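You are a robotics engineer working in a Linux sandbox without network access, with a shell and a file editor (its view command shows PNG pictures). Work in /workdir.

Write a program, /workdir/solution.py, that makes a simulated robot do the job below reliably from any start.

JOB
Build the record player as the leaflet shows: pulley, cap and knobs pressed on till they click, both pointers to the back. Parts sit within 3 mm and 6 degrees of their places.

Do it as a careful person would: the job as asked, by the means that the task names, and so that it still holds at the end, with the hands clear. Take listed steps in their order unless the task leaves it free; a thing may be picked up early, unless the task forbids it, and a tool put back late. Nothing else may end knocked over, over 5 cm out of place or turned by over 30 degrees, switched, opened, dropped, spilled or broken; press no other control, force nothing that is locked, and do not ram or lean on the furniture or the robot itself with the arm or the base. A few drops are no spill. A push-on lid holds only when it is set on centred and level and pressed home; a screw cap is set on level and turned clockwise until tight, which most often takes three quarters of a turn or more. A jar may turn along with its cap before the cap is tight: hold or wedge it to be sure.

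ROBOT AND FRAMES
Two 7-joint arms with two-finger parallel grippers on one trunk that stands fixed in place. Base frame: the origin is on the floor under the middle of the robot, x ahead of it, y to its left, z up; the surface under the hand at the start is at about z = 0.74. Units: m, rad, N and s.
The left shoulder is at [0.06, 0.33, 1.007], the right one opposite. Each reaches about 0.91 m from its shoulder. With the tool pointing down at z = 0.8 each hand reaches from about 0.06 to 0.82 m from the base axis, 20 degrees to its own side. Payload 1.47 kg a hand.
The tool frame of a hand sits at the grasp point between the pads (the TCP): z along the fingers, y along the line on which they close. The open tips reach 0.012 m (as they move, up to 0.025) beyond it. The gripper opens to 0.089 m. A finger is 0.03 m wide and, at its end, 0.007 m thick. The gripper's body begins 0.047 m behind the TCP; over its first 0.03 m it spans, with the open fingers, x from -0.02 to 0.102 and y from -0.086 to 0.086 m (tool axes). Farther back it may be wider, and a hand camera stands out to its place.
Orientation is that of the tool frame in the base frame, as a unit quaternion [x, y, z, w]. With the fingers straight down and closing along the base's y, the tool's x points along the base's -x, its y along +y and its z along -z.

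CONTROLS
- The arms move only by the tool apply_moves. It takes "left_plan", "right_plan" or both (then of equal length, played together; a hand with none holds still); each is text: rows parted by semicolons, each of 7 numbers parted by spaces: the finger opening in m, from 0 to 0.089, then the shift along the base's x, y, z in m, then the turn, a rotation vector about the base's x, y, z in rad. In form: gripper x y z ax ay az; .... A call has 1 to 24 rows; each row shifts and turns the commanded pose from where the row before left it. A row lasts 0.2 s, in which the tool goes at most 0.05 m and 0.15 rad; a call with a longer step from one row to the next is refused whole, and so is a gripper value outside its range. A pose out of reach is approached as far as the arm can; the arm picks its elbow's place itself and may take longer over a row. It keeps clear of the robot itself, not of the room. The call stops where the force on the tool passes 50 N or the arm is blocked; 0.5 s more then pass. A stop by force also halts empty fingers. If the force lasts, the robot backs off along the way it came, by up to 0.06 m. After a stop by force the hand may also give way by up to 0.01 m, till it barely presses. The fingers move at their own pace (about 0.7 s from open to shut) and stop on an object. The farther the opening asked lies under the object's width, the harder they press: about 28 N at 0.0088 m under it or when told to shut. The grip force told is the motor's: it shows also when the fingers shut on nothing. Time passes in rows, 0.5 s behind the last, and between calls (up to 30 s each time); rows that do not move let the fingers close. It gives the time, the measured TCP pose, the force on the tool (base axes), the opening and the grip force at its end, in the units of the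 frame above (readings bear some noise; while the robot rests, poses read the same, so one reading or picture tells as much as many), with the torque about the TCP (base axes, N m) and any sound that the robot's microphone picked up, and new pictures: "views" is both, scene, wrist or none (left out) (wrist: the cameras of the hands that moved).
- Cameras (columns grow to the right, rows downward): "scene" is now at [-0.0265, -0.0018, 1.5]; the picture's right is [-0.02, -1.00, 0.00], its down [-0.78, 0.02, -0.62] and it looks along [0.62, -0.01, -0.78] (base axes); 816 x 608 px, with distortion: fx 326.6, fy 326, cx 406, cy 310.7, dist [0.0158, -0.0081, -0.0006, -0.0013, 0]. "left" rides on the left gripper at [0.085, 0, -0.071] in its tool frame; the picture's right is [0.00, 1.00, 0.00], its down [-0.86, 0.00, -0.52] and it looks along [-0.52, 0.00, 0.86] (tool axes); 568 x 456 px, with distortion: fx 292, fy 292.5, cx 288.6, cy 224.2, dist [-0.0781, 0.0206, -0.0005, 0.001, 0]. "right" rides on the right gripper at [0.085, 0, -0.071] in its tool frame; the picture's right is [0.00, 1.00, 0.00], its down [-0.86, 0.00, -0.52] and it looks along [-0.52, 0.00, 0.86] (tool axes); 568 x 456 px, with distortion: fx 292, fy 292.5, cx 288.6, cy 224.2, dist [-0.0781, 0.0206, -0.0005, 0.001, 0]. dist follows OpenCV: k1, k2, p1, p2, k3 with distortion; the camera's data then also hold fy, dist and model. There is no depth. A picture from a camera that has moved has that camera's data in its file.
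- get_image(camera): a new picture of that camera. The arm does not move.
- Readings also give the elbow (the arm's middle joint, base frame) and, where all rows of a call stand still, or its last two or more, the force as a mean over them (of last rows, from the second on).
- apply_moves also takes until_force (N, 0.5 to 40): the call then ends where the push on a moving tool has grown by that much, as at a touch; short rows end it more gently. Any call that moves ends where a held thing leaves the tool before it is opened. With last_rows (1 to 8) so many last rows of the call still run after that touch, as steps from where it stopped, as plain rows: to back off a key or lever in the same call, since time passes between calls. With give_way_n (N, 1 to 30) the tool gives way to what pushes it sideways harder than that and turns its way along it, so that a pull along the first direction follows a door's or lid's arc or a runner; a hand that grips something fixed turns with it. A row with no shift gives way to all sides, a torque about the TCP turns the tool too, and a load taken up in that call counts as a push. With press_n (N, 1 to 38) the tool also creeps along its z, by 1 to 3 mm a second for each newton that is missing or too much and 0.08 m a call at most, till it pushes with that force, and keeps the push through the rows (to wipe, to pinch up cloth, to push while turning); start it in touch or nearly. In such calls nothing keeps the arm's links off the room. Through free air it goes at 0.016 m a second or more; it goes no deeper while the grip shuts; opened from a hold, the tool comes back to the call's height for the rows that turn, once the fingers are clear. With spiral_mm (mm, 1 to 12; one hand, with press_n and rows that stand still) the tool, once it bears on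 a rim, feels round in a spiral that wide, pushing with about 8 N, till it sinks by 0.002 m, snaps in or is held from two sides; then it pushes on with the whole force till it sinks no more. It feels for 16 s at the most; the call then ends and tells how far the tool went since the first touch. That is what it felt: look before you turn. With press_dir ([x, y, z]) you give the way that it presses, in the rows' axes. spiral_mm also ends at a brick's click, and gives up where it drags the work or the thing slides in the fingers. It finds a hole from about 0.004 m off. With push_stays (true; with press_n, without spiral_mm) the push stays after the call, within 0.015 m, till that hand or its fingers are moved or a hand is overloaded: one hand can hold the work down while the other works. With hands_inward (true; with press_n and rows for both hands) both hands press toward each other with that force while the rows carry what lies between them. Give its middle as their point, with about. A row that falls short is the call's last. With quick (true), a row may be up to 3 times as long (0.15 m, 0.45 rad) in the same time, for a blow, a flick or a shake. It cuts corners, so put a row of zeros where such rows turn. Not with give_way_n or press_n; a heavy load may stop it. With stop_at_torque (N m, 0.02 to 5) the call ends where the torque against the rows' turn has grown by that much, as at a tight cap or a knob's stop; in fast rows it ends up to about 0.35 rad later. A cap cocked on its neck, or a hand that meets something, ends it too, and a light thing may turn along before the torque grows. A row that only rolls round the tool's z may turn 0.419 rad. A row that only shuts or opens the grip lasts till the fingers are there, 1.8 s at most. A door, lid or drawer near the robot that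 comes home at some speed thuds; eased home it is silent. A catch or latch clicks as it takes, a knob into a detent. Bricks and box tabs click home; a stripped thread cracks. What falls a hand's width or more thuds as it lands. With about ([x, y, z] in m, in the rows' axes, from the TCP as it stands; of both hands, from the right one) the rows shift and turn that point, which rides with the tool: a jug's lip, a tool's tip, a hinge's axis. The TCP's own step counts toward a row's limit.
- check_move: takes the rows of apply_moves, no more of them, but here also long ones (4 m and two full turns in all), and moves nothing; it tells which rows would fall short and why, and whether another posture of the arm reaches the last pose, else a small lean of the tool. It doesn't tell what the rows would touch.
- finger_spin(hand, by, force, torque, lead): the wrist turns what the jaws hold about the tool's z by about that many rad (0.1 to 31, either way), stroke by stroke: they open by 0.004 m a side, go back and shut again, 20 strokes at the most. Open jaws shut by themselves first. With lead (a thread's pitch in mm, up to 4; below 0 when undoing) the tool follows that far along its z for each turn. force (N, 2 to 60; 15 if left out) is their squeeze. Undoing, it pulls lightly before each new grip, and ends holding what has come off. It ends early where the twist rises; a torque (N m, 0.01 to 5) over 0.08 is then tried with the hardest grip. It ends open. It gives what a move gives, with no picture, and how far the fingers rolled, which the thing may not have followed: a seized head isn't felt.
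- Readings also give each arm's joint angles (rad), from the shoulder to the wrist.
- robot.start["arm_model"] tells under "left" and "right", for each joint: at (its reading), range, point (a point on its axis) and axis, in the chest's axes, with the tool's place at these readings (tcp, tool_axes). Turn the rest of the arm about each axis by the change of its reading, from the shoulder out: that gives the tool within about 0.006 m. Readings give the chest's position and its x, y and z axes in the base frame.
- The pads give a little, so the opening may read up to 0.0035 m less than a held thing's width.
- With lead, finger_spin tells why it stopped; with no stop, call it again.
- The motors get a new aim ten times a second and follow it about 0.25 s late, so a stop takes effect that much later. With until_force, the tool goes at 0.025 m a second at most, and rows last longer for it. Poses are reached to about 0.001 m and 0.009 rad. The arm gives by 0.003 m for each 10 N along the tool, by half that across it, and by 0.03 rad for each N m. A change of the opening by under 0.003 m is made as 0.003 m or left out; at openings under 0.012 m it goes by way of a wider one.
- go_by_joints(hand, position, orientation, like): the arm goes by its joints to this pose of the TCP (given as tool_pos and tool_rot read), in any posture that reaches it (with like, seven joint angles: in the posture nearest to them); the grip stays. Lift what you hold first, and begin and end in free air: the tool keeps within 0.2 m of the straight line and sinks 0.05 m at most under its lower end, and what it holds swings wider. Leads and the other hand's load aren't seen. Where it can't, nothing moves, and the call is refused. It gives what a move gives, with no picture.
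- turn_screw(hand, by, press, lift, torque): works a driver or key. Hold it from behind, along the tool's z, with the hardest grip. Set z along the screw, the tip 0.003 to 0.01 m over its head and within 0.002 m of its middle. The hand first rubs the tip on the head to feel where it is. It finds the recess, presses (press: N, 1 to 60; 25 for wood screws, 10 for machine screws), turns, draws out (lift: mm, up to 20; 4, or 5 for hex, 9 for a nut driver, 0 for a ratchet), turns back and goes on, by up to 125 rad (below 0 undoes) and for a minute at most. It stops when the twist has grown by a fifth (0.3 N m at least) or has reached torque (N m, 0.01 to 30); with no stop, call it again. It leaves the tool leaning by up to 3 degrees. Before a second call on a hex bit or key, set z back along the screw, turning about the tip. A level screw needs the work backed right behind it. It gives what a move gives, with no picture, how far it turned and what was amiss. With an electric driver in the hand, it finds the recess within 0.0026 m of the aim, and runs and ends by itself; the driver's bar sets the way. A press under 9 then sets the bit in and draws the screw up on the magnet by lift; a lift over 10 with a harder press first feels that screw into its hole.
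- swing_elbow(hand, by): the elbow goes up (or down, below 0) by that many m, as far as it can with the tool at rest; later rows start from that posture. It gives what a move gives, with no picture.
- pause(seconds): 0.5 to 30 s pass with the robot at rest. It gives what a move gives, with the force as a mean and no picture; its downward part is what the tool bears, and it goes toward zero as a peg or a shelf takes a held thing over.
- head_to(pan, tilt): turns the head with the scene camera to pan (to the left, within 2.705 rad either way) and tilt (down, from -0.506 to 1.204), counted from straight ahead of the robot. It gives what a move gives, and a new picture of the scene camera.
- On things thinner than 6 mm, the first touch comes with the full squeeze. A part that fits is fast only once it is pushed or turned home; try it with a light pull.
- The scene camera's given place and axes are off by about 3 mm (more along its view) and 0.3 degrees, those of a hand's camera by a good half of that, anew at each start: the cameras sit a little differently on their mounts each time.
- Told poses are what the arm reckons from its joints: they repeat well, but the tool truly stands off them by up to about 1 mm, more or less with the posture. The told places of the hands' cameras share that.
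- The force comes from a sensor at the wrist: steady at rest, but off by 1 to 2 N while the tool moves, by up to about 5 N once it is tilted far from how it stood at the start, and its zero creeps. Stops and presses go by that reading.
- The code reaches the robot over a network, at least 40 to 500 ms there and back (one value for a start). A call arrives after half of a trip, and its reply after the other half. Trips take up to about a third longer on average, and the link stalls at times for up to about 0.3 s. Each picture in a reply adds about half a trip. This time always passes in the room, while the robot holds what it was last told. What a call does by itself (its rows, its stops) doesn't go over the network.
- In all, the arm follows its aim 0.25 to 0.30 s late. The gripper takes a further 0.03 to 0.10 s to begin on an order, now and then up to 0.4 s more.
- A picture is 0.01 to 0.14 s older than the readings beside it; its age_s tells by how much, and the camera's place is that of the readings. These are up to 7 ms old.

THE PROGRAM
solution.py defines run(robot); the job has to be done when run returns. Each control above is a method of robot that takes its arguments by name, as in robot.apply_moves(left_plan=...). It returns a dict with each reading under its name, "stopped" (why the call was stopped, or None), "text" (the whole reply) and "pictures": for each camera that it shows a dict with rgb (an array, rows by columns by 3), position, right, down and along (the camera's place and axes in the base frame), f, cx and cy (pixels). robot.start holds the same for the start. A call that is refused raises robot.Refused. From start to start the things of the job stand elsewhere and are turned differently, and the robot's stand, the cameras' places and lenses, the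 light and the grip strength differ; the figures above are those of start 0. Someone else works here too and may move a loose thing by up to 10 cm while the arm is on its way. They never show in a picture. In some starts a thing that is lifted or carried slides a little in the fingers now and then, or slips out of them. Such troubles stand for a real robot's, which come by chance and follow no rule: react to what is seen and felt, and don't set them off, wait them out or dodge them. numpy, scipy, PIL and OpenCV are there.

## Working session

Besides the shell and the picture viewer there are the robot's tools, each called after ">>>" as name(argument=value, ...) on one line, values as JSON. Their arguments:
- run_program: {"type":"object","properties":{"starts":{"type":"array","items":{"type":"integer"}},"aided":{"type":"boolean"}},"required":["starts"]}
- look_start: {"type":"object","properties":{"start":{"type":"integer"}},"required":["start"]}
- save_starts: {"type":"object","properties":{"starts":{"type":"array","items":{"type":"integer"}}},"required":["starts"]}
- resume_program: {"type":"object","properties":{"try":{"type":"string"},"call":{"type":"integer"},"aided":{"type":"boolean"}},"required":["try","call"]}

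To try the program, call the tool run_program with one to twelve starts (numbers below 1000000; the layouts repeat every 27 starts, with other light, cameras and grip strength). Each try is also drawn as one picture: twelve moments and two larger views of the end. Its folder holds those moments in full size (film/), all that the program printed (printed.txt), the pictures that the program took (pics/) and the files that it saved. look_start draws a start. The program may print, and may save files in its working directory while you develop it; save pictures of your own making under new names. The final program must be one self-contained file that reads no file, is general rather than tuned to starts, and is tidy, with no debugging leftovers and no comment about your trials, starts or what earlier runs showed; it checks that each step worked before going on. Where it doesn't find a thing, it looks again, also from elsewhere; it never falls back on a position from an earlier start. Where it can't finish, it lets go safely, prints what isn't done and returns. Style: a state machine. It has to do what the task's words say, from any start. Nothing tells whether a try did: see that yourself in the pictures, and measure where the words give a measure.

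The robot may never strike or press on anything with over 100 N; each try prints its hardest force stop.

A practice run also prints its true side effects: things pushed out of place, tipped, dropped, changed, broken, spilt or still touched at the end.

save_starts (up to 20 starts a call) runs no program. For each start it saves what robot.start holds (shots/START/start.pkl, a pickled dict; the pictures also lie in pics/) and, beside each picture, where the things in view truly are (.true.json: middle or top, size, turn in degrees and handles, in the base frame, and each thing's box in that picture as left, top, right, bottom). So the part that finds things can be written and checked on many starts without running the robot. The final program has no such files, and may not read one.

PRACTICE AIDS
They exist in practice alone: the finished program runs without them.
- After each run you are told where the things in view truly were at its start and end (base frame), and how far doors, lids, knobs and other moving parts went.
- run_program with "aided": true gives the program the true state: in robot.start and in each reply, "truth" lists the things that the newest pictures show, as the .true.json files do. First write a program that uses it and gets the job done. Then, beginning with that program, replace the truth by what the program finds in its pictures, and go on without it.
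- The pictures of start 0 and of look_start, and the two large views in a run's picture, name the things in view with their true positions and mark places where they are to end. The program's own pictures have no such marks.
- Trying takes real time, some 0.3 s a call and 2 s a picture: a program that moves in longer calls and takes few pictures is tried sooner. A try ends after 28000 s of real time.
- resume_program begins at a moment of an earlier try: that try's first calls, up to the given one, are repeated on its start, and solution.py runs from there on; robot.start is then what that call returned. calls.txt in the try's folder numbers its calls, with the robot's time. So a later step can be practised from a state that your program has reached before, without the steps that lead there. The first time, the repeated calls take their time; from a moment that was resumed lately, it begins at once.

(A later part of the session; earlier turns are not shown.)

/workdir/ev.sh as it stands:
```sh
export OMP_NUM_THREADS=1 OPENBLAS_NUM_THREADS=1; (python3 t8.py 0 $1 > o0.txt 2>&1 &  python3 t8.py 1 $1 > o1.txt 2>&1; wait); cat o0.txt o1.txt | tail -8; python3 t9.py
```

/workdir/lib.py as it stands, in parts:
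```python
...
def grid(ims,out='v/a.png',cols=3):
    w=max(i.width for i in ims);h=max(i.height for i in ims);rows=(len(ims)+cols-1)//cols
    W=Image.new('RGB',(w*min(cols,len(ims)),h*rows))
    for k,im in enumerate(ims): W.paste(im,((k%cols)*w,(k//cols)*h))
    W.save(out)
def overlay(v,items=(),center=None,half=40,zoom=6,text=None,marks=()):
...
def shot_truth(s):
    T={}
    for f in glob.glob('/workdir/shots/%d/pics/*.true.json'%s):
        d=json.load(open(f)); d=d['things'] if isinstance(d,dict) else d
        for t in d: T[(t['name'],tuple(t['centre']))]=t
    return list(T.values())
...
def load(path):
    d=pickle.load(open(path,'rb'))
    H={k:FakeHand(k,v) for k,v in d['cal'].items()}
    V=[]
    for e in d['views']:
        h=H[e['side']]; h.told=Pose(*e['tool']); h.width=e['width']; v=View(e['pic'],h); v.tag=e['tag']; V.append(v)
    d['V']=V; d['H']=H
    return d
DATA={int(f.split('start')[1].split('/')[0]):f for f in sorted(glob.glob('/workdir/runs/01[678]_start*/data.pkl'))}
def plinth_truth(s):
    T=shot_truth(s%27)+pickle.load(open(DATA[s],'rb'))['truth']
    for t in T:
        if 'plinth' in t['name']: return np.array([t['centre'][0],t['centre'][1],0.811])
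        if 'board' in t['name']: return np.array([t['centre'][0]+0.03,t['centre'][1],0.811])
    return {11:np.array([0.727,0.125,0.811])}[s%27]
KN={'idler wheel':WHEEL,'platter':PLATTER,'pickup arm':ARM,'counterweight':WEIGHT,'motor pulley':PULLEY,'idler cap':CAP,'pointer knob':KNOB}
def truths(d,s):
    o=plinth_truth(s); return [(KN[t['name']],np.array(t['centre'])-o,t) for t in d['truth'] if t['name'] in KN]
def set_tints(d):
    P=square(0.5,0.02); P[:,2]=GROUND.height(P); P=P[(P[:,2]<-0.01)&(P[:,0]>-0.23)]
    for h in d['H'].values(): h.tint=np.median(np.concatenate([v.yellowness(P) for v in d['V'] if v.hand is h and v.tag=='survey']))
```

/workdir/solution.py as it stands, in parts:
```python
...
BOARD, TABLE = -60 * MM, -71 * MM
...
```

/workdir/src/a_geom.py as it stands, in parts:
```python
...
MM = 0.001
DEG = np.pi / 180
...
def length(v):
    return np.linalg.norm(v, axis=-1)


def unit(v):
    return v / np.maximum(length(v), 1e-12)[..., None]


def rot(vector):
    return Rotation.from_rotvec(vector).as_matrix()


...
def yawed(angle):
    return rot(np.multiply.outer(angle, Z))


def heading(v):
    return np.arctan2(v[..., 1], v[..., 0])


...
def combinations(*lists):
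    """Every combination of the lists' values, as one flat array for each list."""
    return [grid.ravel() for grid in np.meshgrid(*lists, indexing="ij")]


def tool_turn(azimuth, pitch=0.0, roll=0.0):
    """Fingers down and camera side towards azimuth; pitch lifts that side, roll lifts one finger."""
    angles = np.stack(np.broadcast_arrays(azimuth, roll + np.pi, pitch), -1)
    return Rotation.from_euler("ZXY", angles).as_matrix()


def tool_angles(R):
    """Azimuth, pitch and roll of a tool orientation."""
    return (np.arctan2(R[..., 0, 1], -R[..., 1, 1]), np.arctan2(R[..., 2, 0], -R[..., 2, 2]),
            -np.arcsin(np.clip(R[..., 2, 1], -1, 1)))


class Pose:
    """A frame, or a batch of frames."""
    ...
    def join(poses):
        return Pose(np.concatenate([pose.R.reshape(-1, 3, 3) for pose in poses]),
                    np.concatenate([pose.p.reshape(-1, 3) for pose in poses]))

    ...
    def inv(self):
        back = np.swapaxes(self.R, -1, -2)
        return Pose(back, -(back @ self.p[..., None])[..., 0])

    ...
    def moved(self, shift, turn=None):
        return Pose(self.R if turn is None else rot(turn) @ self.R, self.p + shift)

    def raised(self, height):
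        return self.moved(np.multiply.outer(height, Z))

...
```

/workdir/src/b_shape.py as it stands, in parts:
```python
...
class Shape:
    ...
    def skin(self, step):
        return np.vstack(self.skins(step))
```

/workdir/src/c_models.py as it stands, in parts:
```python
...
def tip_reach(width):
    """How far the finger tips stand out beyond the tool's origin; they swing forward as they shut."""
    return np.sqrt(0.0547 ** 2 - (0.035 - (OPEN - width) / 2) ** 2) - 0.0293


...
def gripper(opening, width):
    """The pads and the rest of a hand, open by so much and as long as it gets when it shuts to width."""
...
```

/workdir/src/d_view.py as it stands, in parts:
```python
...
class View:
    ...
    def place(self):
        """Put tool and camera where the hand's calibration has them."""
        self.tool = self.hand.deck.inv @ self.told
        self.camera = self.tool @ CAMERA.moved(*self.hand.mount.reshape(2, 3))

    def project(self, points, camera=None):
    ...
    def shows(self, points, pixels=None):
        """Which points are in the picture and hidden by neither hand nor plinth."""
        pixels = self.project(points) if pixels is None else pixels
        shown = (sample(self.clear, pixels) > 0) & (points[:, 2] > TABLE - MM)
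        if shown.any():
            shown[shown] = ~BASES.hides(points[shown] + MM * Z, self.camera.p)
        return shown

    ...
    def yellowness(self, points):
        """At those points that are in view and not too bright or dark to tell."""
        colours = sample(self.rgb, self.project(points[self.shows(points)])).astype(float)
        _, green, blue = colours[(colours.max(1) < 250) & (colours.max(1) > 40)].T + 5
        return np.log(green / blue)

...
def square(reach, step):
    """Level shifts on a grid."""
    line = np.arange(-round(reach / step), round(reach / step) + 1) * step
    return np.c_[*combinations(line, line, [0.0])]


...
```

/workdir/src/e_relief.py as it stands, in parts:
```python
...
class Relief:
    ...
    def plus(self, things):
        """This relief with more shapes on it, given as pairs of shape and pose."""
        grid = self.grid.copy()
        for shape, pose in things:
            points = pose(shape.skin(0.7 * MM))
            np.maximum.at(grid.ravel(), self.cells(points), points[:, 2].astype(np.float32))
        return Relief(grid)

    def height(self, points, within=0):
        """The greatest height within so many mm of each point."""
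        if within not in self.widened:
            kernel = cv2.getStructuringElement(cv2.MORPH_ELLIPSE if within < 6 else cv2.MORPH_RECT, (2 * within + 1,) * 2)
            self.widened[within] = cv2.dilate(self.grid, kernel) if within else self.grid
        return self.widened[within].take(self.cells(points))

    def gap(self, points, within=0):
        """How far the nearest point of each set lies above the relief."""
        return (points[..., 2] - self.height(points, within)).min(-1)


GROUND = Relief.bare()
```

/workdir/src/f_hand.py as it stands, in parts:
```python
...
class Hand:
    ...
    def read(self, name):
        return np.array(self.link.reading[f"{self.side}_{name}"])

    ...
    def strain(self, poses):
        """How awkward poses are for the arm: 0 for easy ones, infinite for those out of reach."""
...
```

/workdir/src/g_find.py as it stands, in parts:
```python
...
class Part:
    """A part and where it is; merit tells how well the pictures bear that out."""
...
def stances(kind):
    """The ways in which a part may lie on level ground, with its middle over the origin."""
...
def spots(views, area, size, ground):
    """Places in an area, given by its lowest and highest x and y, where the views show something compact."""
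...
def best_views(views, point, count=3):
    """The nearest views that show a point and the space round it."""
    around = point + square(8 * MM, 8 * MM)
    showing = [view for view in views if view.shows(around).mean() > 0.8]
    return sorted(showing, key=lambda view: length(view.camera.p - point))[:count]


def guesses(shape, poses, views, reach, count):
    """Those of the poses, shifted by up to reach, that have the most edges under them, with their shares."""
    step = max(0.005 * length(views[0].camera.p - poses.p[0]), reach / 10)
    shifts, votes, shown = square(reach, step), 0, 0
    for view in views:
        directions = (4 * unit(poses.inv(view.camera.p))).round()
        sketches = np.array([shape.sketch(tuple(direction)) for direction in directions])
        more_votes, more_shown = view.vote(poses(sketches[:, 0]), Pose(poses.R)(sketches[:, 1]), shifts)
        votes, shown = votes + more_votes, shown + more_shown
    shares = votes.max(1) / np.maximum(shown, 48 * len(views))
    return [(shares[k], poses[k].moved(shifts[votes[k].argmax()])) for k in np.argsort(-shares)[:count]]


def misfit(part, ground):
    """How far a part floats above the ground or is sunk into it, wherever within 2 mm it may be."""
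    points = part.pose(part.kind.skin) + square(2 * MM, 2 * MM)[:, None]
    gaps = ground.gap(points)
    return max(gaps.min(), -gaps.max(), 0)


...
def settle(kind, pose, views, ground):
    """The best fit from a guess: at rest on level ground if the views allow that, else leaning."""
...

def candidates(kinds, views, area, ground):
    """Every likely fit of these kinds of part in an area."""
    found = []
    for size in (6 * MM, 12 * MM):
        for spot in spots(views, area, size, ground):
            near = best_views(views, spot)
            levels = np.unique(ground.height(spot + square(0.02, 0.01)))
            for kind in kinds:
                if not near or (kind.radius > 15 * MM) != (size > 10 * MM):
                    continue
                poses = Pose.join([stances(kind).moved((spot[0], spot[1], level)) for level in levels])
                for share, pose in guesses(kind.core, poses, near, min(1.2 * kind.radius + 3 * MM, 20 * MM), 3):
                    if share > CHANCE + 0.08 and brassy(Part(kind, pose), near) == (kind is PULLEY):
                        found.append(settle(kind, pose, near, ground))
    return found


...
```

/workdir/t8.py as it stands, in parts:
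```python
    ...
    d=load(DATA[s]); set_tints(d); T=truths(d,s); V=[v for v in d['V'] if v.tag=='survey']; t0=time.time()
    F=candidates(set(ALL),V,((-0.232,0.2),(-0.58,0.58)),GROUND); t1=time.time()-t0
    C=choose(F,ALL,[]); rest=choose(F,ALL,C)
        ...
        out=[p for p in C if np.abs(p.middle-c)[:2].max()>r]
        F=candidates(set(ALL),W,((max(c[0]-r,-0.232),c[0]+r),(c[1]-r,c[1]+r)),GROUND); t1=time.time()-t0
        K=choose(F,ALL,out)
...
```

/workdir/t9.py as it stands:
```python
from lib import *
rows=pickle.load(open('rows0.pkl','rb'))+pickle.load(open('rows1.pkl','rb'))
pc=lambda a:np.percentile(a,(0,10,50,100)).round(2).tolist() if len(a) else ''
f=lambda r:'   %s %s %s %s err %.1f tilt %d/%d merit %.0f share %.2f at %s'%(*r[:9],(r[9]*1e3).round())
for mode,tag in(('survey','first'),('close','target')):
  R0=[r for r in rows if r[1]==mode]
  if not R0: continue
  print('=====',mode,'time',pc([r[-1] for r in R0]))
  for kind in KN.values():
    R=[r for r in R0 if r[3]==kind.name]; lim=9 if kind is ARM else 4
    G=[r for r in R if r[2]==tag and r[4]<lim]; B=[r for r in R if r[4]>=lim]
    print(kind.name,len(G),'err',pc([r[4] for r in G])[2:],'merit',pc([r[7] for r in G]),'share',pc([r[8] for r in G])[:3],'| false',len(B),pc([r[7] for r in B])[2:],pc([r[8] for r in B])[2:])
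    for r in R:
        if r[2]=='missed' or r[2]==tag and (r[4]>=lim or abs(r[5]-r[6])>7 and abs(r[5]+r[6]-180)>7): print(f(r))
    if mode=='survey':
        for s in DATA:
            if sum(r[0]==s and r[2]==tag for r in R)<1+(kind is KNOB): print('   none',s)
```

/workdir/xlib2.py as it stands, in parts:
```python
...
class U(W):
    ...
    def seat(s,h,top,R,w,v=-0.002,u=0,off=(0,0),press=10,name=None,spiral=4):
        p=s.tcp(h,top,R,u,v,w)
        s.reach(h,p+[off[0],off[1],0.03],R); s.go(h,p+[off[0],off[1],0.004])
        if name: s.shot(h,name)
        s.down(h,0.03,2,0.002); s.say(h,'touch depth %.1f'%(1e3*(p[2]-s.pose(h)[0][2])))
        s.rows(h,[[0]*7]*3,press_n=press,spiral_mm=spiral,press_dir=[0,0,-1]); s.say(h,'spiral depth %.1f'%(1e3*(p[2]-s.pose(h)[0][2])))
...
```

```bash
cd /workdir; (bash ev.sh c > ev_out.txt 2>&1 &) ; cat > t13.py <<'E'
from lib import *
ims=[]
for s,name in ((130,'counterweight'),(131,'counterweight'),(131,'pointer knob'),(134,'pointer knob'),(133,'pointer knob'),(117,'pointer knob'),(14,'idler cap'),(120,'idler cap'),(113,'motor pulley')):
    d=load(DATA[s]); V=[v for v in d['V'] if v.tag=='survey']
    T=[t for t in truths(d,s) if t[2]['name']==name]; t=min(T,key=lambda t:t[1][0])
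    print(s,name,(t[1]*1e3).round(),t[2]['tilt'])
    for v in best_views(V,t[1],2):
        ims.append(overlay(v,[],center=t[1],half=35,zoom=3.4,text='%d %s'%(s,name)))
grid(ims,'v/a.png',6)
E
python3 t13.py
```

```text
130 counterweight [  43. -411.  -61.] 90
131 counterweight [  70. -404.  -61.] 90
131 pointer knob [-214.  154.  -60.] 90
134 pointer knob [-215.  -18.  -62.] 0
133 pointer knob [-195.   -4.  -51.] 0
117 pointer knob [-210.  244.  -60.] 90
14 idler cap [-196.   31.  -55.] 0
120 idler cap [-205.   -7.  -64.] 86
113 motor pulley [-155.  117.  -54.] 90
```

View /workdir/v/a.png

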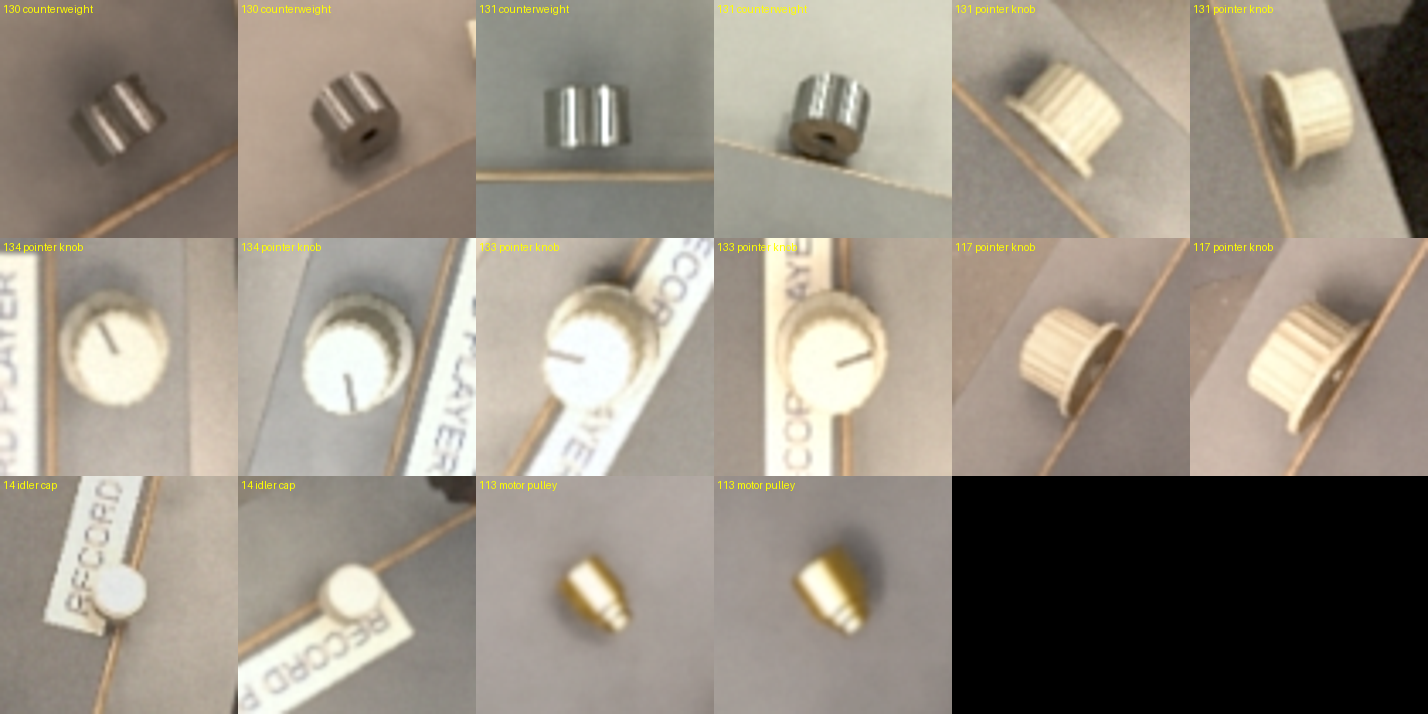

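```bash
cd /workdir; cat > t14.py <<'E'
from lib import *
cv2.setNumThreads(1)
cases=((130,'counterweight'),(131,'counterweight'),(131,'pointer knob'),(134,'pointer knob'),(133,'pointer knob'),(117,'pointer knob'),(14,'idler cap'),(120,'idler cap'),(113,'motor pulley'))
for s,name in cases:
    d=load(DATA[s]); set_tints(d); V=[v for v in d['V'] if v.tag=='survey']; kind=KN[name]
    T=[t for t in truths(d,s) if t[2]['name']==name]; t=min(T,key=lambda t:t[1][0]); c=t[1]
    S=spots(V,((max(c[0]-0.04,-0.232),c[0]+0.04),(c[1]-0.04,c[1]+0.04)),6*MM,GROUND)
    print('==',s,name,'spots',[tuple(((p-c)[:2]*1e3).round()) for p in S])
    if not len(S): continue
    spot=S[length((S-c)[:,:2]).argmin()]; near=best_views(V,spot); levels=np.unique(GROUND.height(spot+square(0.02,0.01)))
    poses=Pose.join([stances(kind).moved((spot[0],spot[1],l)) for l in levels])
    if not near: print('no near'); continue
    for share,pose in guesses(kind.core,poses,near,min(1.2*kind.radius+3*MM,20*MM),3):
        P=Part(kind,pose); inner=P.pose(kind.middle+0.7*(kind.core.skin(2*MM)-kind.middle)); ti=np.concatenate([v.yellowness(inner)-v.hand.tint for v in near])
        p=settle(kind,pose,near,GROUND)
        print('  n%d guess %.2f off %s tilt %d tint %.2f -> merit %.0f share %.2f off %s tilt %d misfit %.1f'%(len(near),share,((P.middle-c)*1e3).round(),pose.tilt/DEG,np.median(ti),p.merit,p.share,((p.middle-c)*1e3).round(),p.pose.tilt/DEG,misfit(p,GROUND)*1e3))
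E
python3 t14.py
```

```text
== 130 counterweight spots [(np.float64(-40.0), np.float64(-4.0)), (np.float64(-1.0), np.float64(8.0)), (np.float64(2.0), np.float64(-10.0))]
  n3 guess 0.61 off [ 2. 14. 12.] tilt 89 tint 0.03 -> merit 6 share 0.34 off [ 2. 14. 12.] tilt 90 misfit 0.0
  n3 guess 0.61 off [ 2.  2. -3.] tilt 0 tint 0.04 -> merit 13 share 0.38 off [ 1.  1. -3.] tilt 0 misfit 0.5
  n3 guess 0.59 off [-1.  2.  1.] tilt 89 tint 0.02 -> merit 13 share 0.38 off [-2.  2.  1.] tilt 90 misfit 0.0
== 131 counterweight spots [(np.float64(2.0), np.float64(8.0))]
no near
== 131 pointer knob spots [(np.float64(3.0), np.float64(8.0)), (np.float64(6.0), np.float64(-10.0))]
  n3 guess 0.58 off [-0.  0. -0.] tilt 89 tint 0.13 -> merit 30 share 0.47 off [-0. -1. -0.] tilt 89 misfit 0.0
  n3 guess 0.55 off [-0.  0. -0.] tilt 89 tint 0.12 -> merit 26 share 0.46 off [ 0. -1. -0.] tilt 89 misfit 0.0
  n3 guess 0.49 off [-2.  0. -2.] tilt 0 tint 0.12 -> merit 7 share 0.33 off [-1. -0. -2.] tilt 0 misfit 0.0
== 134 pointer knob spots [(np.float64(4.0), np.float64(-7.0)), (np.float64(7.0), np.float64(11.0)), (np.float64(25.0), np.float64(-25.0))]
  n2 guess 0.78 off [ 1. -1. -0.] tilt 0 tint 0.08 -> merit 81 share 0.65 off [ 0. -1. -0.] tilt 0 misfit 0.0
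  n2 guess 0.56 off [-1. -4.  5.] tilt 37 tint 0.08 -> merit 10 share 0.37 off [-1. -4.  5.] tilt 34 misfit 0.1
  n2 guess 0.56 off [-2. -2.  5.] tilt 37 tint 0.07 -> merit 14 share 0.40 off [-2. -3.  4.] tilt 34 misfit 0.8
== 133 pointer knob spots [(np.float64(-7.0), np.float64(2.0)), (np.float64(-1.0), np.float64(17.0)), (np.float64(5.0), np.float64(-37.0)), (np.float64(8.0), np.float64(38.0))]
no near
== 117 pointer knob spots [(np.float64(5.0), np.float64(8.0))]
no near
== 14 idler cap spots [(np.float64(-36.0), np.float64(8.0)), (np.float64(0.0), np.float64(8.0)), (np.float64(39.0), np.float64(-40.0)), (np.float64(39.0), np.float64(38.0))]
  n2 guess 0.58 off [-1. -2. -0.] tilt 0 tint -0.01 -> merit 23 share 0.48 off [-1. -1. -0.] tilt 0 misfit 0.2
  n2 guess 0.50 off [-1. -2. -0.] tilt 180 tint -0.01 -> merit 9 share 0.39 off [-1. -1. -0.] tilt 180 misfit 0.0
  n2 guess 0.48 off [-3.  4. -8.] tilt 39 tint 0.02 -> merit 0 share 0.47 off [-1.  2. -5.] tilt 21 misfit 6.5
== 120 idler cap spots [(np.float64(0.0), np.float64(2.0)), (np.float64(15.0), np.float64(-37.0)), (np.float64(18.0), np.float64(38.0))]
no near
== 113 motor pulley spots [(np.float64(-7.0), np.float64(5.0)), (np.float64(8.0), np.float64(-1.0))]
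  n2 guess 0.54 off [0. 2. 5.] tilt 39 tint 0.32 -> merit 13 share 0.34 off [0. 1. 3.] tilt 40 misfit 2.2
  n2 guess 0.53 off [-3.  2.  3.] tilt 180 tint 0.30 -> merit 21 share 0.35 off [-1.  2.  3.] tilt 180 misfit 0.0
  n2 guess 0.50 off [-1.  2.  3.] tilt 0 tint 0.38 -> merit 25 share 0.31 off [-1.  2.  3.] tilt 0 misfit 0.0
```

```bash
cd /workdir; sleep 200; cat ev_out.txt | cut -c1-190 | sed -n '/===== close/,$p'
```

```text
===== close time [0.46, 0.81, 1.36, 9.34]
idler wheel 26 err [0.99, 2.56] merit [63.66, 127.58, 186.08, 214.49] share [0.51, 0.7, 0.86] | false 2 [40.58, 76.56] [0.5, 0.67]
platter 24 err [0.77, 2.78] merit [734.93, 770.67, 830.46, 919.34] share [0.7, 0.72, 0.77] | false 0  
pickup arm 24 err [4.89, 6.48] merit [151.63, 197.21, 247.55, 317.88] share [0.51, 0.58, 0.64] | false 1 [5.45, 5.45] [0.31, 0.31]
counterweight 24 err [0.84, 2.41] merit [27.52, 45.15, 60.2, 77.87] share [0.48, 0.6, 0.69] | false 32 [11.34, 51.17] [0.39, 0.67]
   123 close missed counterweight err 0.0 tilt 0/0 merit 0 share 0.00 at [-195. -147.  -53.]
   131 close missed counterweight err 0.0 tilt 90/0 merit 0 share 0.00 at [  70. -404.  -61.]
pulley 22 err [1.04, 2.41] merit [36.07, 37.66, 57.48, 66.68] share [0.39, 0.42, 0.57] | false 3 [21.74, 22.4] [0.47, 0.47]
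   11 close target pulley err 4.4 tilt 90/0 merit 22 share 0.31 at [-221. -176.  -62.]
   131 close missed pulley err 0.0 tilt 90/0 merit 0 share 0.00 at [  75. -248.  -54.]
   115 close target pulley err 6.6 tilt 90/39 merit 20 share 0.47 at [-136.   -4.  -49.]
   120 close target pulley err 4.8 tilt 90/180 merit 22 share 0.47 at [-132. -135.  -51.]
cap 25 err [0.62, 2.35] merit [34.11, 45.2, 49.8, 55.79] share [0.58, 0.66, 0.69] | false 37 [6.07, 21.61] [0.38, 0.55]
   120 close missed cap err 0.0 tilt 86/0 merit 0 share 0.00 at [-205.   -7.  -64.]
knob 49 err [0.55, 2.78] merit [17.71, 42.08, 91.88, 113.45] share [0.38, 0.51, 0.73] | false 12 [11.9, 32.66] [0.4, 0.57]
   112 close missed knob err 0.0 tilt 0/0 merit 0 share 0.00 at [-148.   43.  -51.]
   127 close missed knob err 0.0 tilt 0/0 merit 0 share 0.00 at [-215.  284.  -62.]
   134 close missed knob err 0.0 tilt 88/0 merit 0 share 0.00 at [-209.  187.  -60.]
```

```bash
cd /workdir; python3 - <<'E'
import re
s=open('src/g_find.py').read()
s=s.replace("""    around = point + square(8 * MM, 8 * MM)
""","""    around = np.maximum(point, (-1, -1, BOARD + 5 * MM)) + square(8 * MM, 8 * MM)
""")
open('src/g_find.py','w').write(s)
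E
cat > t14.py <<'E'
from lib import *
cv2.setNumThreads(1)
ims=[]
for a in sys.argv[1:]:
    s,key,y=a.split(','); s=int(s); name=[n for n in KN if key in n][0]
    d=load(DATA[s]); set_tints(d); kind=KN[name]
    T=[t for t in truths(d,s) if t[2]['name']==name]; t=min(T,key=lambda t:abs(t[1][1]*1e3-float(y))); c=t[1]
    V=[v for v in d['V'] if v.tag=='close '+name and length(v.project(c)-v.centre)<70 and length(v.camera.p-c)<0.37][:2]
    S=spots(V,((max(c[0]-0.04,-0.232),c[0]+0.04),(c[1]-0.04,c[1]+0.04)),6*MM,GROUND)
    print('==',s,name,t[2]['tilt'],'spots',((S-c)[:,:2]*1e3).round().astype(int).tolist())
    best=None
    if len(S):
      spot=S[length((S-c)[:,:2]).argmin()]; near=best_views(V,spot); levels=np.unique(GROUND.height(spot+square(0.02,0.01)))
      poses=Pose.join([stances(kind).moved((spot[0],spot[1],l)) for l in levels])
      if not near: print('no near')
      for share,pose in guesses(kind.core,poses,near,min(1.2*kind.radius+3*MM,20*MM),3) if near else []:
        P=Part(kind,pose); inner=P.pose(kind.middle+0.7*(kind.core.skin(2*MM)-kind.middle)); ti=np.concatenate([v.yellowness(inner)-v.hand.tint for v in near])
        p=settle(kind,pose,near,GROUND)
        if best is None or p.merit>best.merit: best=p
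        print('  n%d guess %.2f off %s tilt %d tint %.2f -> merit %.0f share %.2f off %s tilt %d misfit %.1f'%(len(near),share,((P.middle-c)*1e3).round(),pose.tilt/DEG,np.median(ti),p.merit,p.share,((p.middle-c)*1e3).round(),p.pose.tilt/DEG,misfit(p,GROUND)*1e3))
    for v in V: ims.append(overlay(v,[(kind.shape,best.pose)] if best else [],center=c,half=45,zoom=2.6,text='%d %s'%(s,name)))
grid(ims,'v/a.png',6)
E
python3 t14.py 123,weight,0 131,weight,0 11,pulley,0 131,pulley,0 115,pulley,0 120,pulley,0 120,cap,0 112,knob,43 127,knob,284 134,knob,187
```

```text
== 123 counterweight 0 spots [[-37, -40], [-37, -10], [-37, 29], [-7, -1]]
  n2 guess 0.82 off [ 1. -1. -0.] tilt 0 tint 0.03 -> merit 64 share 0.72 off [ 1. -1.  0.] tilt 0 misfit 0.5
  n2 guess 0.49 off [-1. -1. -6.] tilt 42 tint 0.03 -> merit -0 share 0.20 off [-1. -1. -8.] tilt 40 misfit 12.7
  n2 guess 0.46 off [-1. -1. -6.] tilt 42 tint 0.03 -> merit -0 share 0.21 off [-2. -1. -8.] tilt 42 misfit 12.9
== 131 counterweight 90 spots [[2, 38], [8, 8]]
  n2 guess 0.64 off [2. 0. 1.] tilt 89 tint 0.06 -> merit 44 share 0.58 off [ 1. -0.  1.] tilt 89 misfit 0.0
  n2 guess 0.59 off [2. 0. 1.] tilt 89 tint 0.05 -> merit 44 share 0.59 off [1. 0. 1.] tilt 89 misfit 0.0
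  n2 guess 0.55 off [6. 2. 2.] tilt 42 tint 0.06 -> merit 11 share 0.38 off [6. 2. 2.] tilt 37 misfit 0.0
== 11 motor pulley 90 spots [[-10, -31], [2, 11]]
  n2 guess 0.52 off [1. 1. 5.] tilt 39 tint 0.83 -> merit 11 share 0.28 off [1. 1. 5.] tilt 38 misfit 0.0
  n2 guess 0.51 off [2. 5. 3.] tilt 180 tint 0.86 -> merit 23 share 0.34 off [2. 4. 3.] tilt 180 misfit 0.0
  n2 guess 0.49 off [1. 3. 3.] tilt 0 tint 0.84 -> merit 22 share 0.31 off [0. 3. 3.] tilt 0 misfit 0.0
== 131 motor pulley 90 spots [[8, 38], [11, -7]]
  n1 guess 0.82 off [1. 1. 0.] tilt 89 tint 0.84 -> merit 51 share 0.76 off [1. 0. 1.] tilt 89 misfit 0.1
  n1 guess 0.81 off [ 1. -1.  0.] tilt 89 tint 0.86 -> merit 51 share 0.76 off [1. 0. 1.] tilt 89 misfit 0.1
  n1 guess 0.64 off [ 1. -1.  0.] tilt 89 tint 0.84 -> merit 18 share 0.37 off [0. 0. 1.] tilt 90 misfit 0.1
== 115 motor pulley 90 spots [[-40, -40], [-40, 38], [5, -10], [26, -40], [38, -19]]
  n1 guess 0.66 off [-3. -7.  5.] tilt 40 tint 0.75 -> merit 18 share 0.44 off [-4. -6.  5.] tilt 36 misfit 0.0
  n1 guess 0.65 off [-3. -4.  5.] tilt 39 tint 0.81 -> merit 14 share 0.40 off [-2. -3.  4.] tilt 48 misfit 0.4
  n1 guess 0.65 off [-3. -7.  5.] tilt 39 tint 0.74 -> merit 13 share 0.36 off [-3. -7.  5.] tilt 40 misfit 0.0
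== 120 motor pulley 90 spots [[-31, -16], [11, 5], [32, -1]]
  n1 guess 0.64 off [5. 3. 3.] tilt 180 tint 0.84 -> merit 22 share 0.47 off [3. 3. 3.] tilt 180 misfit 0.0
  n1 guess 0.63 off [ 2. -0.  0.] tilt 89 tint 0.89 -> merit 39 share 0.56 off [ 0. -1.  1.] tilt 89 misfit 0.1
  n1 guess 0.56 off [2. 1. 5.] tilt 39 tint 0.96 -> merit 14 share 0.37 off [1. 0. 6.] tilt 32 misfit 0.7
== 120 idler cap 86 spots [[-27, -37], [-27, -7], [-27, 35], [0, 2], [21, -34], [21, 38]]
  n2 guess 0.70 off [ 0. -0. -0.] tilt 89 tint 0.08 -> merit 34 share 0.77 off [-0. -0.  0.] tilt 82 misfit 0.5
  n2 guess 0.64 off [ 0. -0. -0.] tilt 89 tint 0.09 -> merit 27 share 0.67 off [ 1. -0. -0.] tilt 90 misfit 0.0
  n2 guess 0.62 off [ 0. -0. -0.] tilt 89 tint 0.08 -> merit 32 share 0.74 off [-0. -0.  0.] tilt 82 misfit 0.5
== 112 pointer knob 0 spots [[-34, -1], [5, 5], [38, 14]]
  n2 guess 0.42 off [-1.  0.  0.] tilt 0 tint -0.02 -> merit 11 share 0.35 off [-0.  0.  0.] tilt 0 misfit 0.0
  n2 guess 0.29 off [2. 0. 0.] tilt 180 tint -0.02 -> merit -13 share 0.17 off [ 2.  1. -1.] tilt 177 misfit 1.4
  n2 guess 0.29 off [0. 0. 2.] tilt 89 tint -0.02 -> merit -8 share 0.23 off [1. 0. 2.] tilt 97 misfit 0.6
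== 127 pointer knob 0 spots [[-17, -40], [7, -10]]
  n2 guess 0.69 off [-1. -0. -0.] tilt 0 tint 0.10 -> merit 79 share 0.66 off [-1. -1.  0.] tilt 0 misfit 0.0
  n2 guess 0.47 off [ 1. -0.  2.] tilt 89 tint 0.10 -> merit 4 share 0.32 off [-0. -1.  2.] tilt 90 misfit 0.0
  n2 guess 0.42 off [ 1. -0.  2.] tilt 89 tint 0.11 -> merit 3 share 0.32 off [-0. -0.  2.] tilt 90 misfit 0.0
== 134 pointer knob 88 spots [[4, -7]]
  n2 guess 0.53 off [-1. -1. -0.] tilt 89 tint 0.16 -> merit 44 share 0.56 off [-0. -1. -0.] tilt 89 misfit 0.0
  n2 guess 0.46 off [-1. -1. -0.] tilt 89 tint 0.15 -> merit -2 share 0.29 off [-0. -1.  1.] tilt 88 misfit 0.0
  n2 guess 0.42 off [-2.  3.  3.] tilt 37 tint 0.15 -> merit -17 share 0.21 off [-3.  3.  2.] tilt 39 misfit 0.6
```

View /workdir/v/a.png

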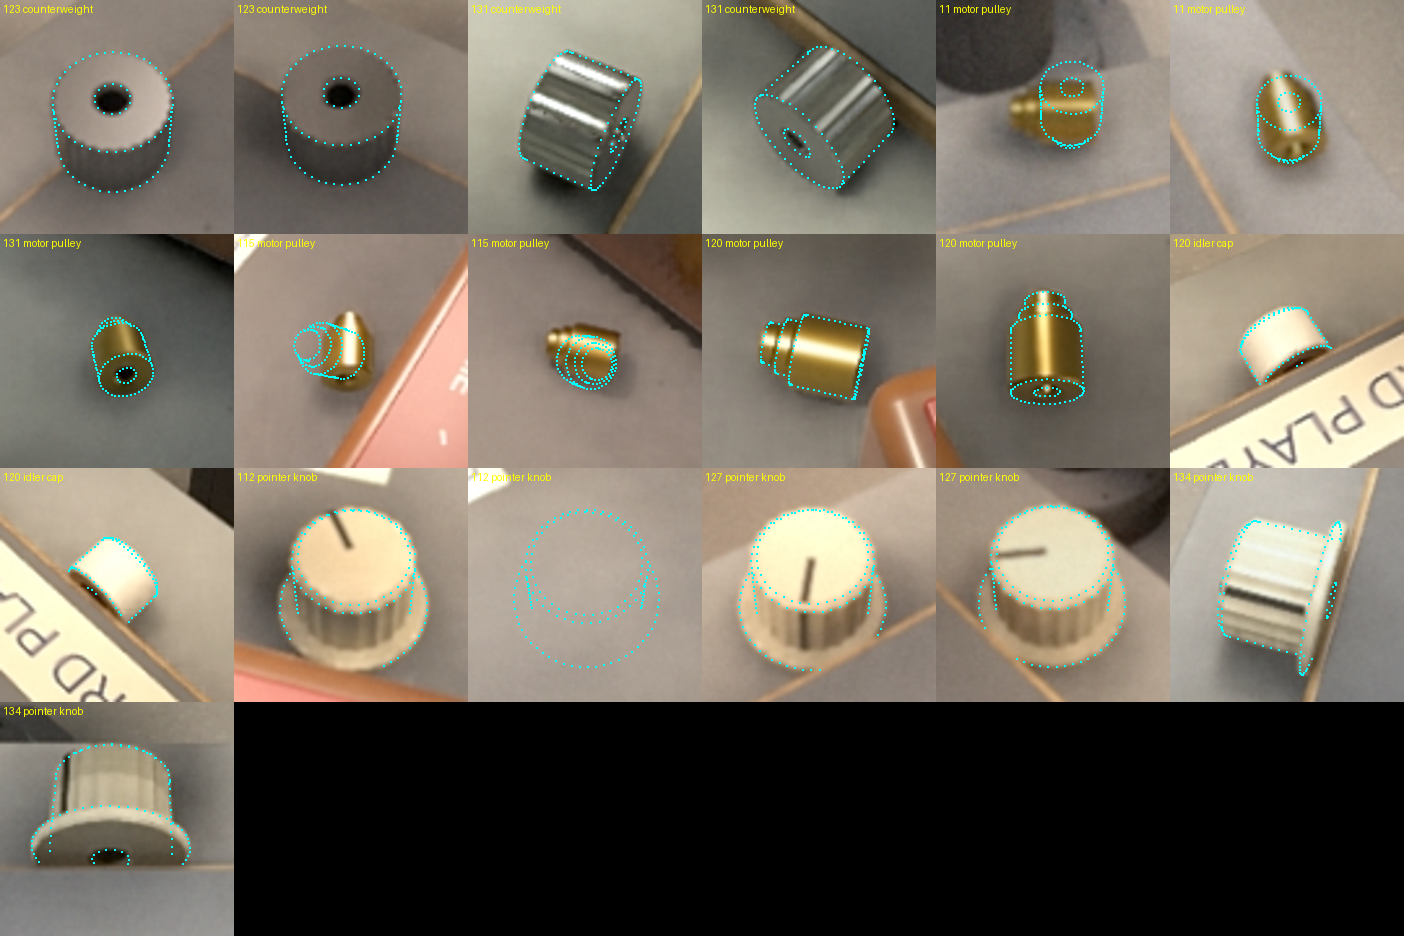

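```bash
cd /workdir; python3 - <<'E'
s=open('src/g_find.py').read()
s=s.replace("view.shows(around).mean() > 0.8]","view.shows(around).mean() > 0.6]")
s=s.replace("reach / 10)","reach / 16)")
s=s.replace("def candidates(kinds, views, area, ground):\n    \"\"\"Every likely fit of these kinds of part in an area.\"\"\"","def candidates(kinds, views, area, ground, tries):\n    \"\"\"Every likely fit of these kinds of part in an area, from so many tries at each spot.\"\"\"")
s=s.replace("min(1.2 * kind.radius + 3 * MM, 20 * MM), 3):","min(kind.radius + 8 * MM, 20 * MM), tries):")
open('src/g_find.py','w').write(s)
s=open('t8.py').read()
s=s.replace("(-0.58,0.58)),GROUND)","(-0.58,0.58)),GROUND,3)").replace("c[1]+r)),GROUND)","c[1]+r)),GROUND,6)")
open('t8.py','w').write(s)
s=open('t9.py').read()
s=s.replace("if r[2]=='missed' or","if mode=='close' and (r[4]>=lim and r[7]>22 or r[2]==tag and r[7]<33) or r[2]=='missed' or")
open('t9.py','w').write(s)
E
(bash ev.sh c > ev_out.txt 2>&1 &)
```

```text
(no output)
```

```bash
cd /workdir; cat ev_out.txt | cut -c1-170; python3 - <<'E'
from lib import *
d=load(DATA[127]); print([t for t in d['truth'] if 'knob' in t['name']][:1]); print(sorted(set(t['name'] for t in d['truth'])))
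E
```

```text
[{'name': 'pointer knob', 'centre': [0.502, 0.128, 0.76], 'size': [0.022, 0.022, 0.018], 'yaw': -138.0, 'tilt': 0, 'foot_top_z': [0.751, 0.769]}]
['counterweight', 'grey job board', 'idler cap', 'idler wheel', 'motor pulley', 'pickup arm', 'platter', 'pointer knob', 'record player leaflet', 'record player plinth', 'valve carton']
```

```bash
cd /workdir; python3 - <<'E'
from lib import *
import collections
names=collections.Counter()
for s in DATA:
    T=shot_truth(s%27)+pickle.load(open(DATA[s],'rb'))['truth']; o=plinth_truth(s); seen=set()
    for t in T:
        if t['name'] not in KN and t['name'] not in('grey job board','record player plinth','record player leaflet') and t['name'] not in seen:
            seen.add(t['name']); names[t['name']]+=1
            print(s,t['name'],((np.array(t['centre'])-o)*1e3).round(),t['size'],t['yaw'])
print(names)
E
```

```text
14 valve carton [  35. -933.  -59.] [0.072, 0.024, 0.024] -10.0Traceback (most recent call last):
  File "<stdin>", line 9, in <module>
KeyError: 'size'
```

```bash
cd /workdir; python3 - <<'E'
from lib import *
import collections
D=collections.defaultdict(list)
for s in DATA:
    T=shot_truth(s%27)+pickle.load(open(DATA[s],'rb'))['truth']; o=plinth_truth(s); seen=set()
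    for t in T:
        if t['name'] not in KN and t['name'] not in('grey job board','record player plinth','record player leaflet') and t['name'] not in seen:
            seen.add(t['name']); D[t['name']].append((s,*((np.array(t.get('centre',o))-o)*1e3).round().astype(int).tolist()))
for k,v in D.items(): print(k,len(v),v[:8])
E
```

```text
valve carton 2 [(14, 35, -933, -59), (127, 35, -933, -59)]
brown mailer left inner wall 1 [(14, -80, -1032, -70)]
brown mailer left wall top 1 [(14, -80, -1063, -70)]
brown mailer left outer wall 1 [(14, -80, -1095, -70)]
brown mailer left back ear 1 [(14, -1, -1106, -70)]
brown mailer left lid wing 1 [(14, 80, -1115, -70)]
brown mailer left front ear 1 [(14, -159, -1106, -70)]
brown mailer back wall 1 [(14, 1, -1213, -70)]
brown mailer 1 [(14, -80, -1213, -70)]
brown mailer front wall 1 [(14, -160, -1213, -70)]
```

```bash
cd /workdir; mkdir -p new; cat > new/h_plan.py <<'E'


# --------------------------------------------------------- planning a move

SPARE, HOVER = 10 * MM, 35 * MM


def upward(poses):
    """The steepest way along which the open pads can come and go."""
    closing = poses.R[..., 1]
    return unit(Z - closing[..., 2:] * closing)


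def lowest(poses, points):
    return (poses.R[..., 2, :] @ points.T).min(-1) + poses.p[..., 2]


def too_near(poses, points, relief, within, gap):
    parts = np.array_split(np.arange(len(poses)), len(poses) * len(points) // 500000 + 1)
    return np.concatenate([relief.gap(poses[part](points), within) < gap for part in parts])


def crowding(poses, opening, width, around, everything):
    """What it costs that the pads come near the things around, or the rest of the hand near anything."""
    pads, body = gripper(opening, width)
    cost = np.zeros(len(poses))
    for shape, step, relief, wide, tight in ((pads, 6 * MM, around, (5, 2.4 * MM), (2, 1.2 * MM)),
                                             (body, 10 * MM, everything, (10, 8 * MM), (3, 3 * MM))):
        free = np.flatnonzero(np.isfinite(cost))
        cost[free[too_near(poses[free], shape.skin(1.0), relief, *tight)]] = np.inf
        free = np.flatnonzero(np.isfinite(cost))
        near = free[too_near(poses[free], shape.skin(1.8 * step), relief, *wide)]
        cost[near] += np.where(too_near(poses[near], shape.skin(step), relief, *tight), np.inf, 1.5)
    return cost


def awkwardness(hand, poses):
    """What poses cost for the arm, for being far from upright, and for being like ones that went wrong."""
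    _, pitch, roll = tool_angles(poses.R)
    cost = hand.strain(poses) + np.abs(pitch) / (20 * DEG) + np.abs(roll) / (10 * DEG)
    for pose in hand.shunned:
        cost += 6 * np.exp(-(length(poses.p - pose.p) / 0.04) ** 2 - ((poses.R - pose.R) ** 2).sum((-1, -2)) / 0.5)
    return cost


def holds(part, handle):
    """Tool poses in which the pads hold a part by a handle; their costs; a number for each orientation."""
    axis, middle, tip = part.pose.R @ handle.axis, part.pose(handle.middle), tip_reach(handle.width)
    if handle.closing is None:
        closings = rot(np.outer(np.arange(0, 360, 10) * DEG, axis)) @ unit(np.cross(Z, axis) + 1e-9 * X)
    else:
        closings = np.outer((1, -1), part.pose.R @ handle.closing)
    closings = closings[np.abs(closings[:, 2]) < 0.7]
    pitches = np.arange(-45, 71, 5) * DEG
    which, pitch = combinations(np.arange(len(closings)), pitches[np.abs(pitches) <= handle.pitch])
    x, y, z = closings[which].T
    turns = tool_turn(np.arctan2(x, -y), pitch, -np.arcsin(z)) if len(which) else np.zeros((0, 3, 3))
    group, aside, height = combinations(np.arange(len(turns)), np.arange(-16, 17, 2) * MM,
                                        np.array([1.6, 2.6, 4, 6, 9, 13]) * MM)
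    poses = Pose(turns[group], middle - tip * turns[group, :, 2])
    up = upward(poses)
    lift = (lowest(part.pose, part.kind.skin) + handle.floor + height
            - lowest(poses, gripper(handle.width + SPARE, handle.width)[0].skin(1.0))) / up[:, 2]
    poses = poses.moved(lift[:, None] * up + aside[:, None] * np.cross(poses.R[..., 1], up))
    line = poses.inv(middle + np.outer(np.linspace(-0.92, 0.92, 12) * handle.half, axis))
    inside = np.minimum(13.5 * MM - np.abs(line[..., 0]), tip - MM - line[..., 2])
    contact = 2 * handle.half * np.clip(inside / (1.5 * MM), 0, 1).mean(1)
    cost = (handle.cost + 4 * np.clip(1 - contact / min(1.6 * handle.half, 14 * MM), 0, 1)
            + 2 * np.clip(1 - inside.max(1) / (5 * MM), 0, 1) + np.abs(line[..., 0].mean(1)) / (15 * MM))
    good = (contact > min(5 * MM, handle.half)) & (inside.max(1) > 2 * MM)
    return poses[good], cost[good], group[good]


class Move:
    """How a hand is to take a part and where it is to put it: on its seat, or elsewhere for a better hold."""

    def __init__(self, hand, part, handle, take, put, seats, cost):
        self.hand, self.part, self.width, self.take, self.put = hand, part, handle.width, take, put
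        self.seats, self.cost = seats, cost

    @property
    def grasp(self):
        """The part's pose in the tool's frame."""
        return self.take.inv @ self.part.pose

    def correct(self, part):
        """Follow a small change in the part's place."""
        self.take, self.part = part.pose @ self.grasp.inv, part


class Planner:
    """Finds the cheapest move that brings a part onto its seat, or into a place from which that is easier."""

    def __init__(self, hands, part, seat, ground, around):
        self.hands, self.part, self.seat, self.ground, self.around = hands, part, seat, ground, around
        everything = around.plus([(part.kind.shape, part.pose)])
        self.holds = []
        for handle in part.kind.handles:
            poses, cost, group = holds(part, handle)
            cost += crowding(poses, handle.width + SPARE, handle.width, around, everything)
            good = np.isfinite(cost)
            self.holds.append((handle, poses[good], cost[good], group[good]))
        self.keeper = min(hands, key=lambda hand: self.effort(hand, seat.p))

    @staticmethod
    def effort(hand, places):
        """How hard it is for a hand to work at these places at all."""
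        outward = heading(places - hand.shoulder)
        costs = [hand.strain(Pose(tool_turn(outward, pitch), places)) + pitch / (20 * DEG)
                 for pitch in np.arange(0, 50, 10) * DEG]
        return np.min(costs, 0) + length(places - hand.shoulder) / 0.3

    def leaning(self, lean):
        """The part's orientation when it is tipped back until it leans by so much."""
        pose = self.part.pose
        return rot((lean - pose.tilt) * unit(np.cross(Z, pose.axis) + 1e-9 * X)) @ pose.R

    def seats(self):
        upright = Pose(self.leaning(0))
        yaws = np.array([-upright.yaw]) if self.part.kind.aimed else np.arange(0, 360, 10) * DEG
        return Pose(yawed(yaws) @ upright.R, self.seat.p), np.zeros(len(yaws))

    def stages(self, lean):
        """Poses of the part on free and level ground, leaning by so much, and their costs."""
        kind = self.part.kind
        x, y = combinations(np.array([-155, -88, -40, 10, 60, 105]) * MM,
                            np.array([0, 60, 118, 200, 260, 320, -60, -118, -200, -260, -320]) * MM)
        places = np.c_[x, y, self.ground.height(np.c_[x, y])]
        spot, yaw = combinations(np.arange(len(places)), np.arange(0, 360, 20) * DEG)
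        turns = yawed(yaw) @ self.leaning(lean)
        poses = Pose(turns, places[spot] - turns @ kind.middle)
        poses = poses.raised(places[spot, 2] - lowest(poses, kind.skin))
        feet = poses(kind.shape.skin(8 * MM))
        level = places[spot, 2, None]
        free = ((self.around.height(feet, 15) < level + MM) & (self.ground.height(feet) > level - MM)).all(1)
        cost = self.effort(self.keeper, places)[spot] + 2 * (self.around.height(feet, 40) > level + 5 * MM).any(1)
        if lean > 45 * DEG or kind.aimed:
            cost += np.abs(heading(poses.axis) if lean > 45 * DEG else poses.yaw) / (45 * DEG)
        good = free & np.isfinite(cost)
        return poses[good], cost[good]

    def best(self, may_seat=True, may_stage=True):
        goals = [(0.0, 0, True)] * may_seat
        for rest, price in ((0, 7), (90 * DEG, 18)) * may_stage:
            goals += [(rest + lean, price + lean / (8 * DEG), False) for lean in np.array([0, 8, 16, 24]) * DEG
                      if rest + lean < self.part.pose.tilt + 7 * DEG]
        best = None
        for lean, price, seats in goals:
            if best and best.cost < price + 2:
                continue
            targets, costs = self.seats() if seats else self.stages(lean)
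            for hand in self.hands:
                for hold in self.holds[:1] if seats else self.holds:
                    best = self.search(hand, hold, lean, targets, costs + price, seats, best)
        return best

    def search(self, hand, hold, lean, targets, target_costs, seats, best):
        """The cheapest move of a hand to one of the targets, if that beats the best so far."""
        handle, takes, costs, groups = hold
        if not len(takes) or not len(targets):
            return best
        grasps, tipped = self.part.pose.inv @ takes, Pose(self.leaning(lean))
        opening = handle.width + SPARE
        spare = (lowest(tipped @ grasps, gripper(opening, handle.width)[0].skin(1.0))
                 - lowest(tipped, self.part.kind.skin) - handle.floor)
        costs = costs + awkwardness(hand, takes) + np.where(spare < 1.3 * MM, np.inf, spare < 2.4 * MM)
        order = np.argsort(costs)[:np.isfinite(costs).sum()]
        order = order[np.sort(np.unique(groups[order], return_index=True)[1])][:150000 // len(targets)]
        if not len(order):
            return best
        hold, target = combinations(order, np.arange(len(targets)))
        puts = targets[target] @ grasps[hold]
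        costs = costs[hold] + target_costs[target] + awkwardness(hand, puts)
        order = np.argsort(costs)
        for batch in np.array_split(order, len(order) // 300 + 1):
            bar = best.cost if best else np.inf
            batch = batch[costs[batch] < bar]
            if not len(batch):
                break
            total = costs[batch] + crowding(puts[batch], opening, handle.width, self.around, self.around)
            for k in np.argsort(total)[:min((total < bar).sum(), 20)]:
                ends = Pose.join([takes[hold[batch[k]]], puts[batch[k]]])
                ways = Pose.join([ends.moved(share * HOVER * upward(ends)) for share in (0.3, 0.6, 1)])
                if np.isfinite(crowding(ways, opening, handle.width, self.around, self.around)).all():
                    best = Move(hand, self.part, handle, ends[0], ends[1], seats, total[k])
                    break
        return best
E
cat ev_out.txt | cut -c1-170
```

```text
(no output)
```

```bash
cd /workdir; cat ev_out.txt | cut -c1-170; ps aux | grep t8.py | head -3
```

```text
agent     3880  0.0  0.0   4320  2652 ?        S    20:59   0:00 grep t8.py
```

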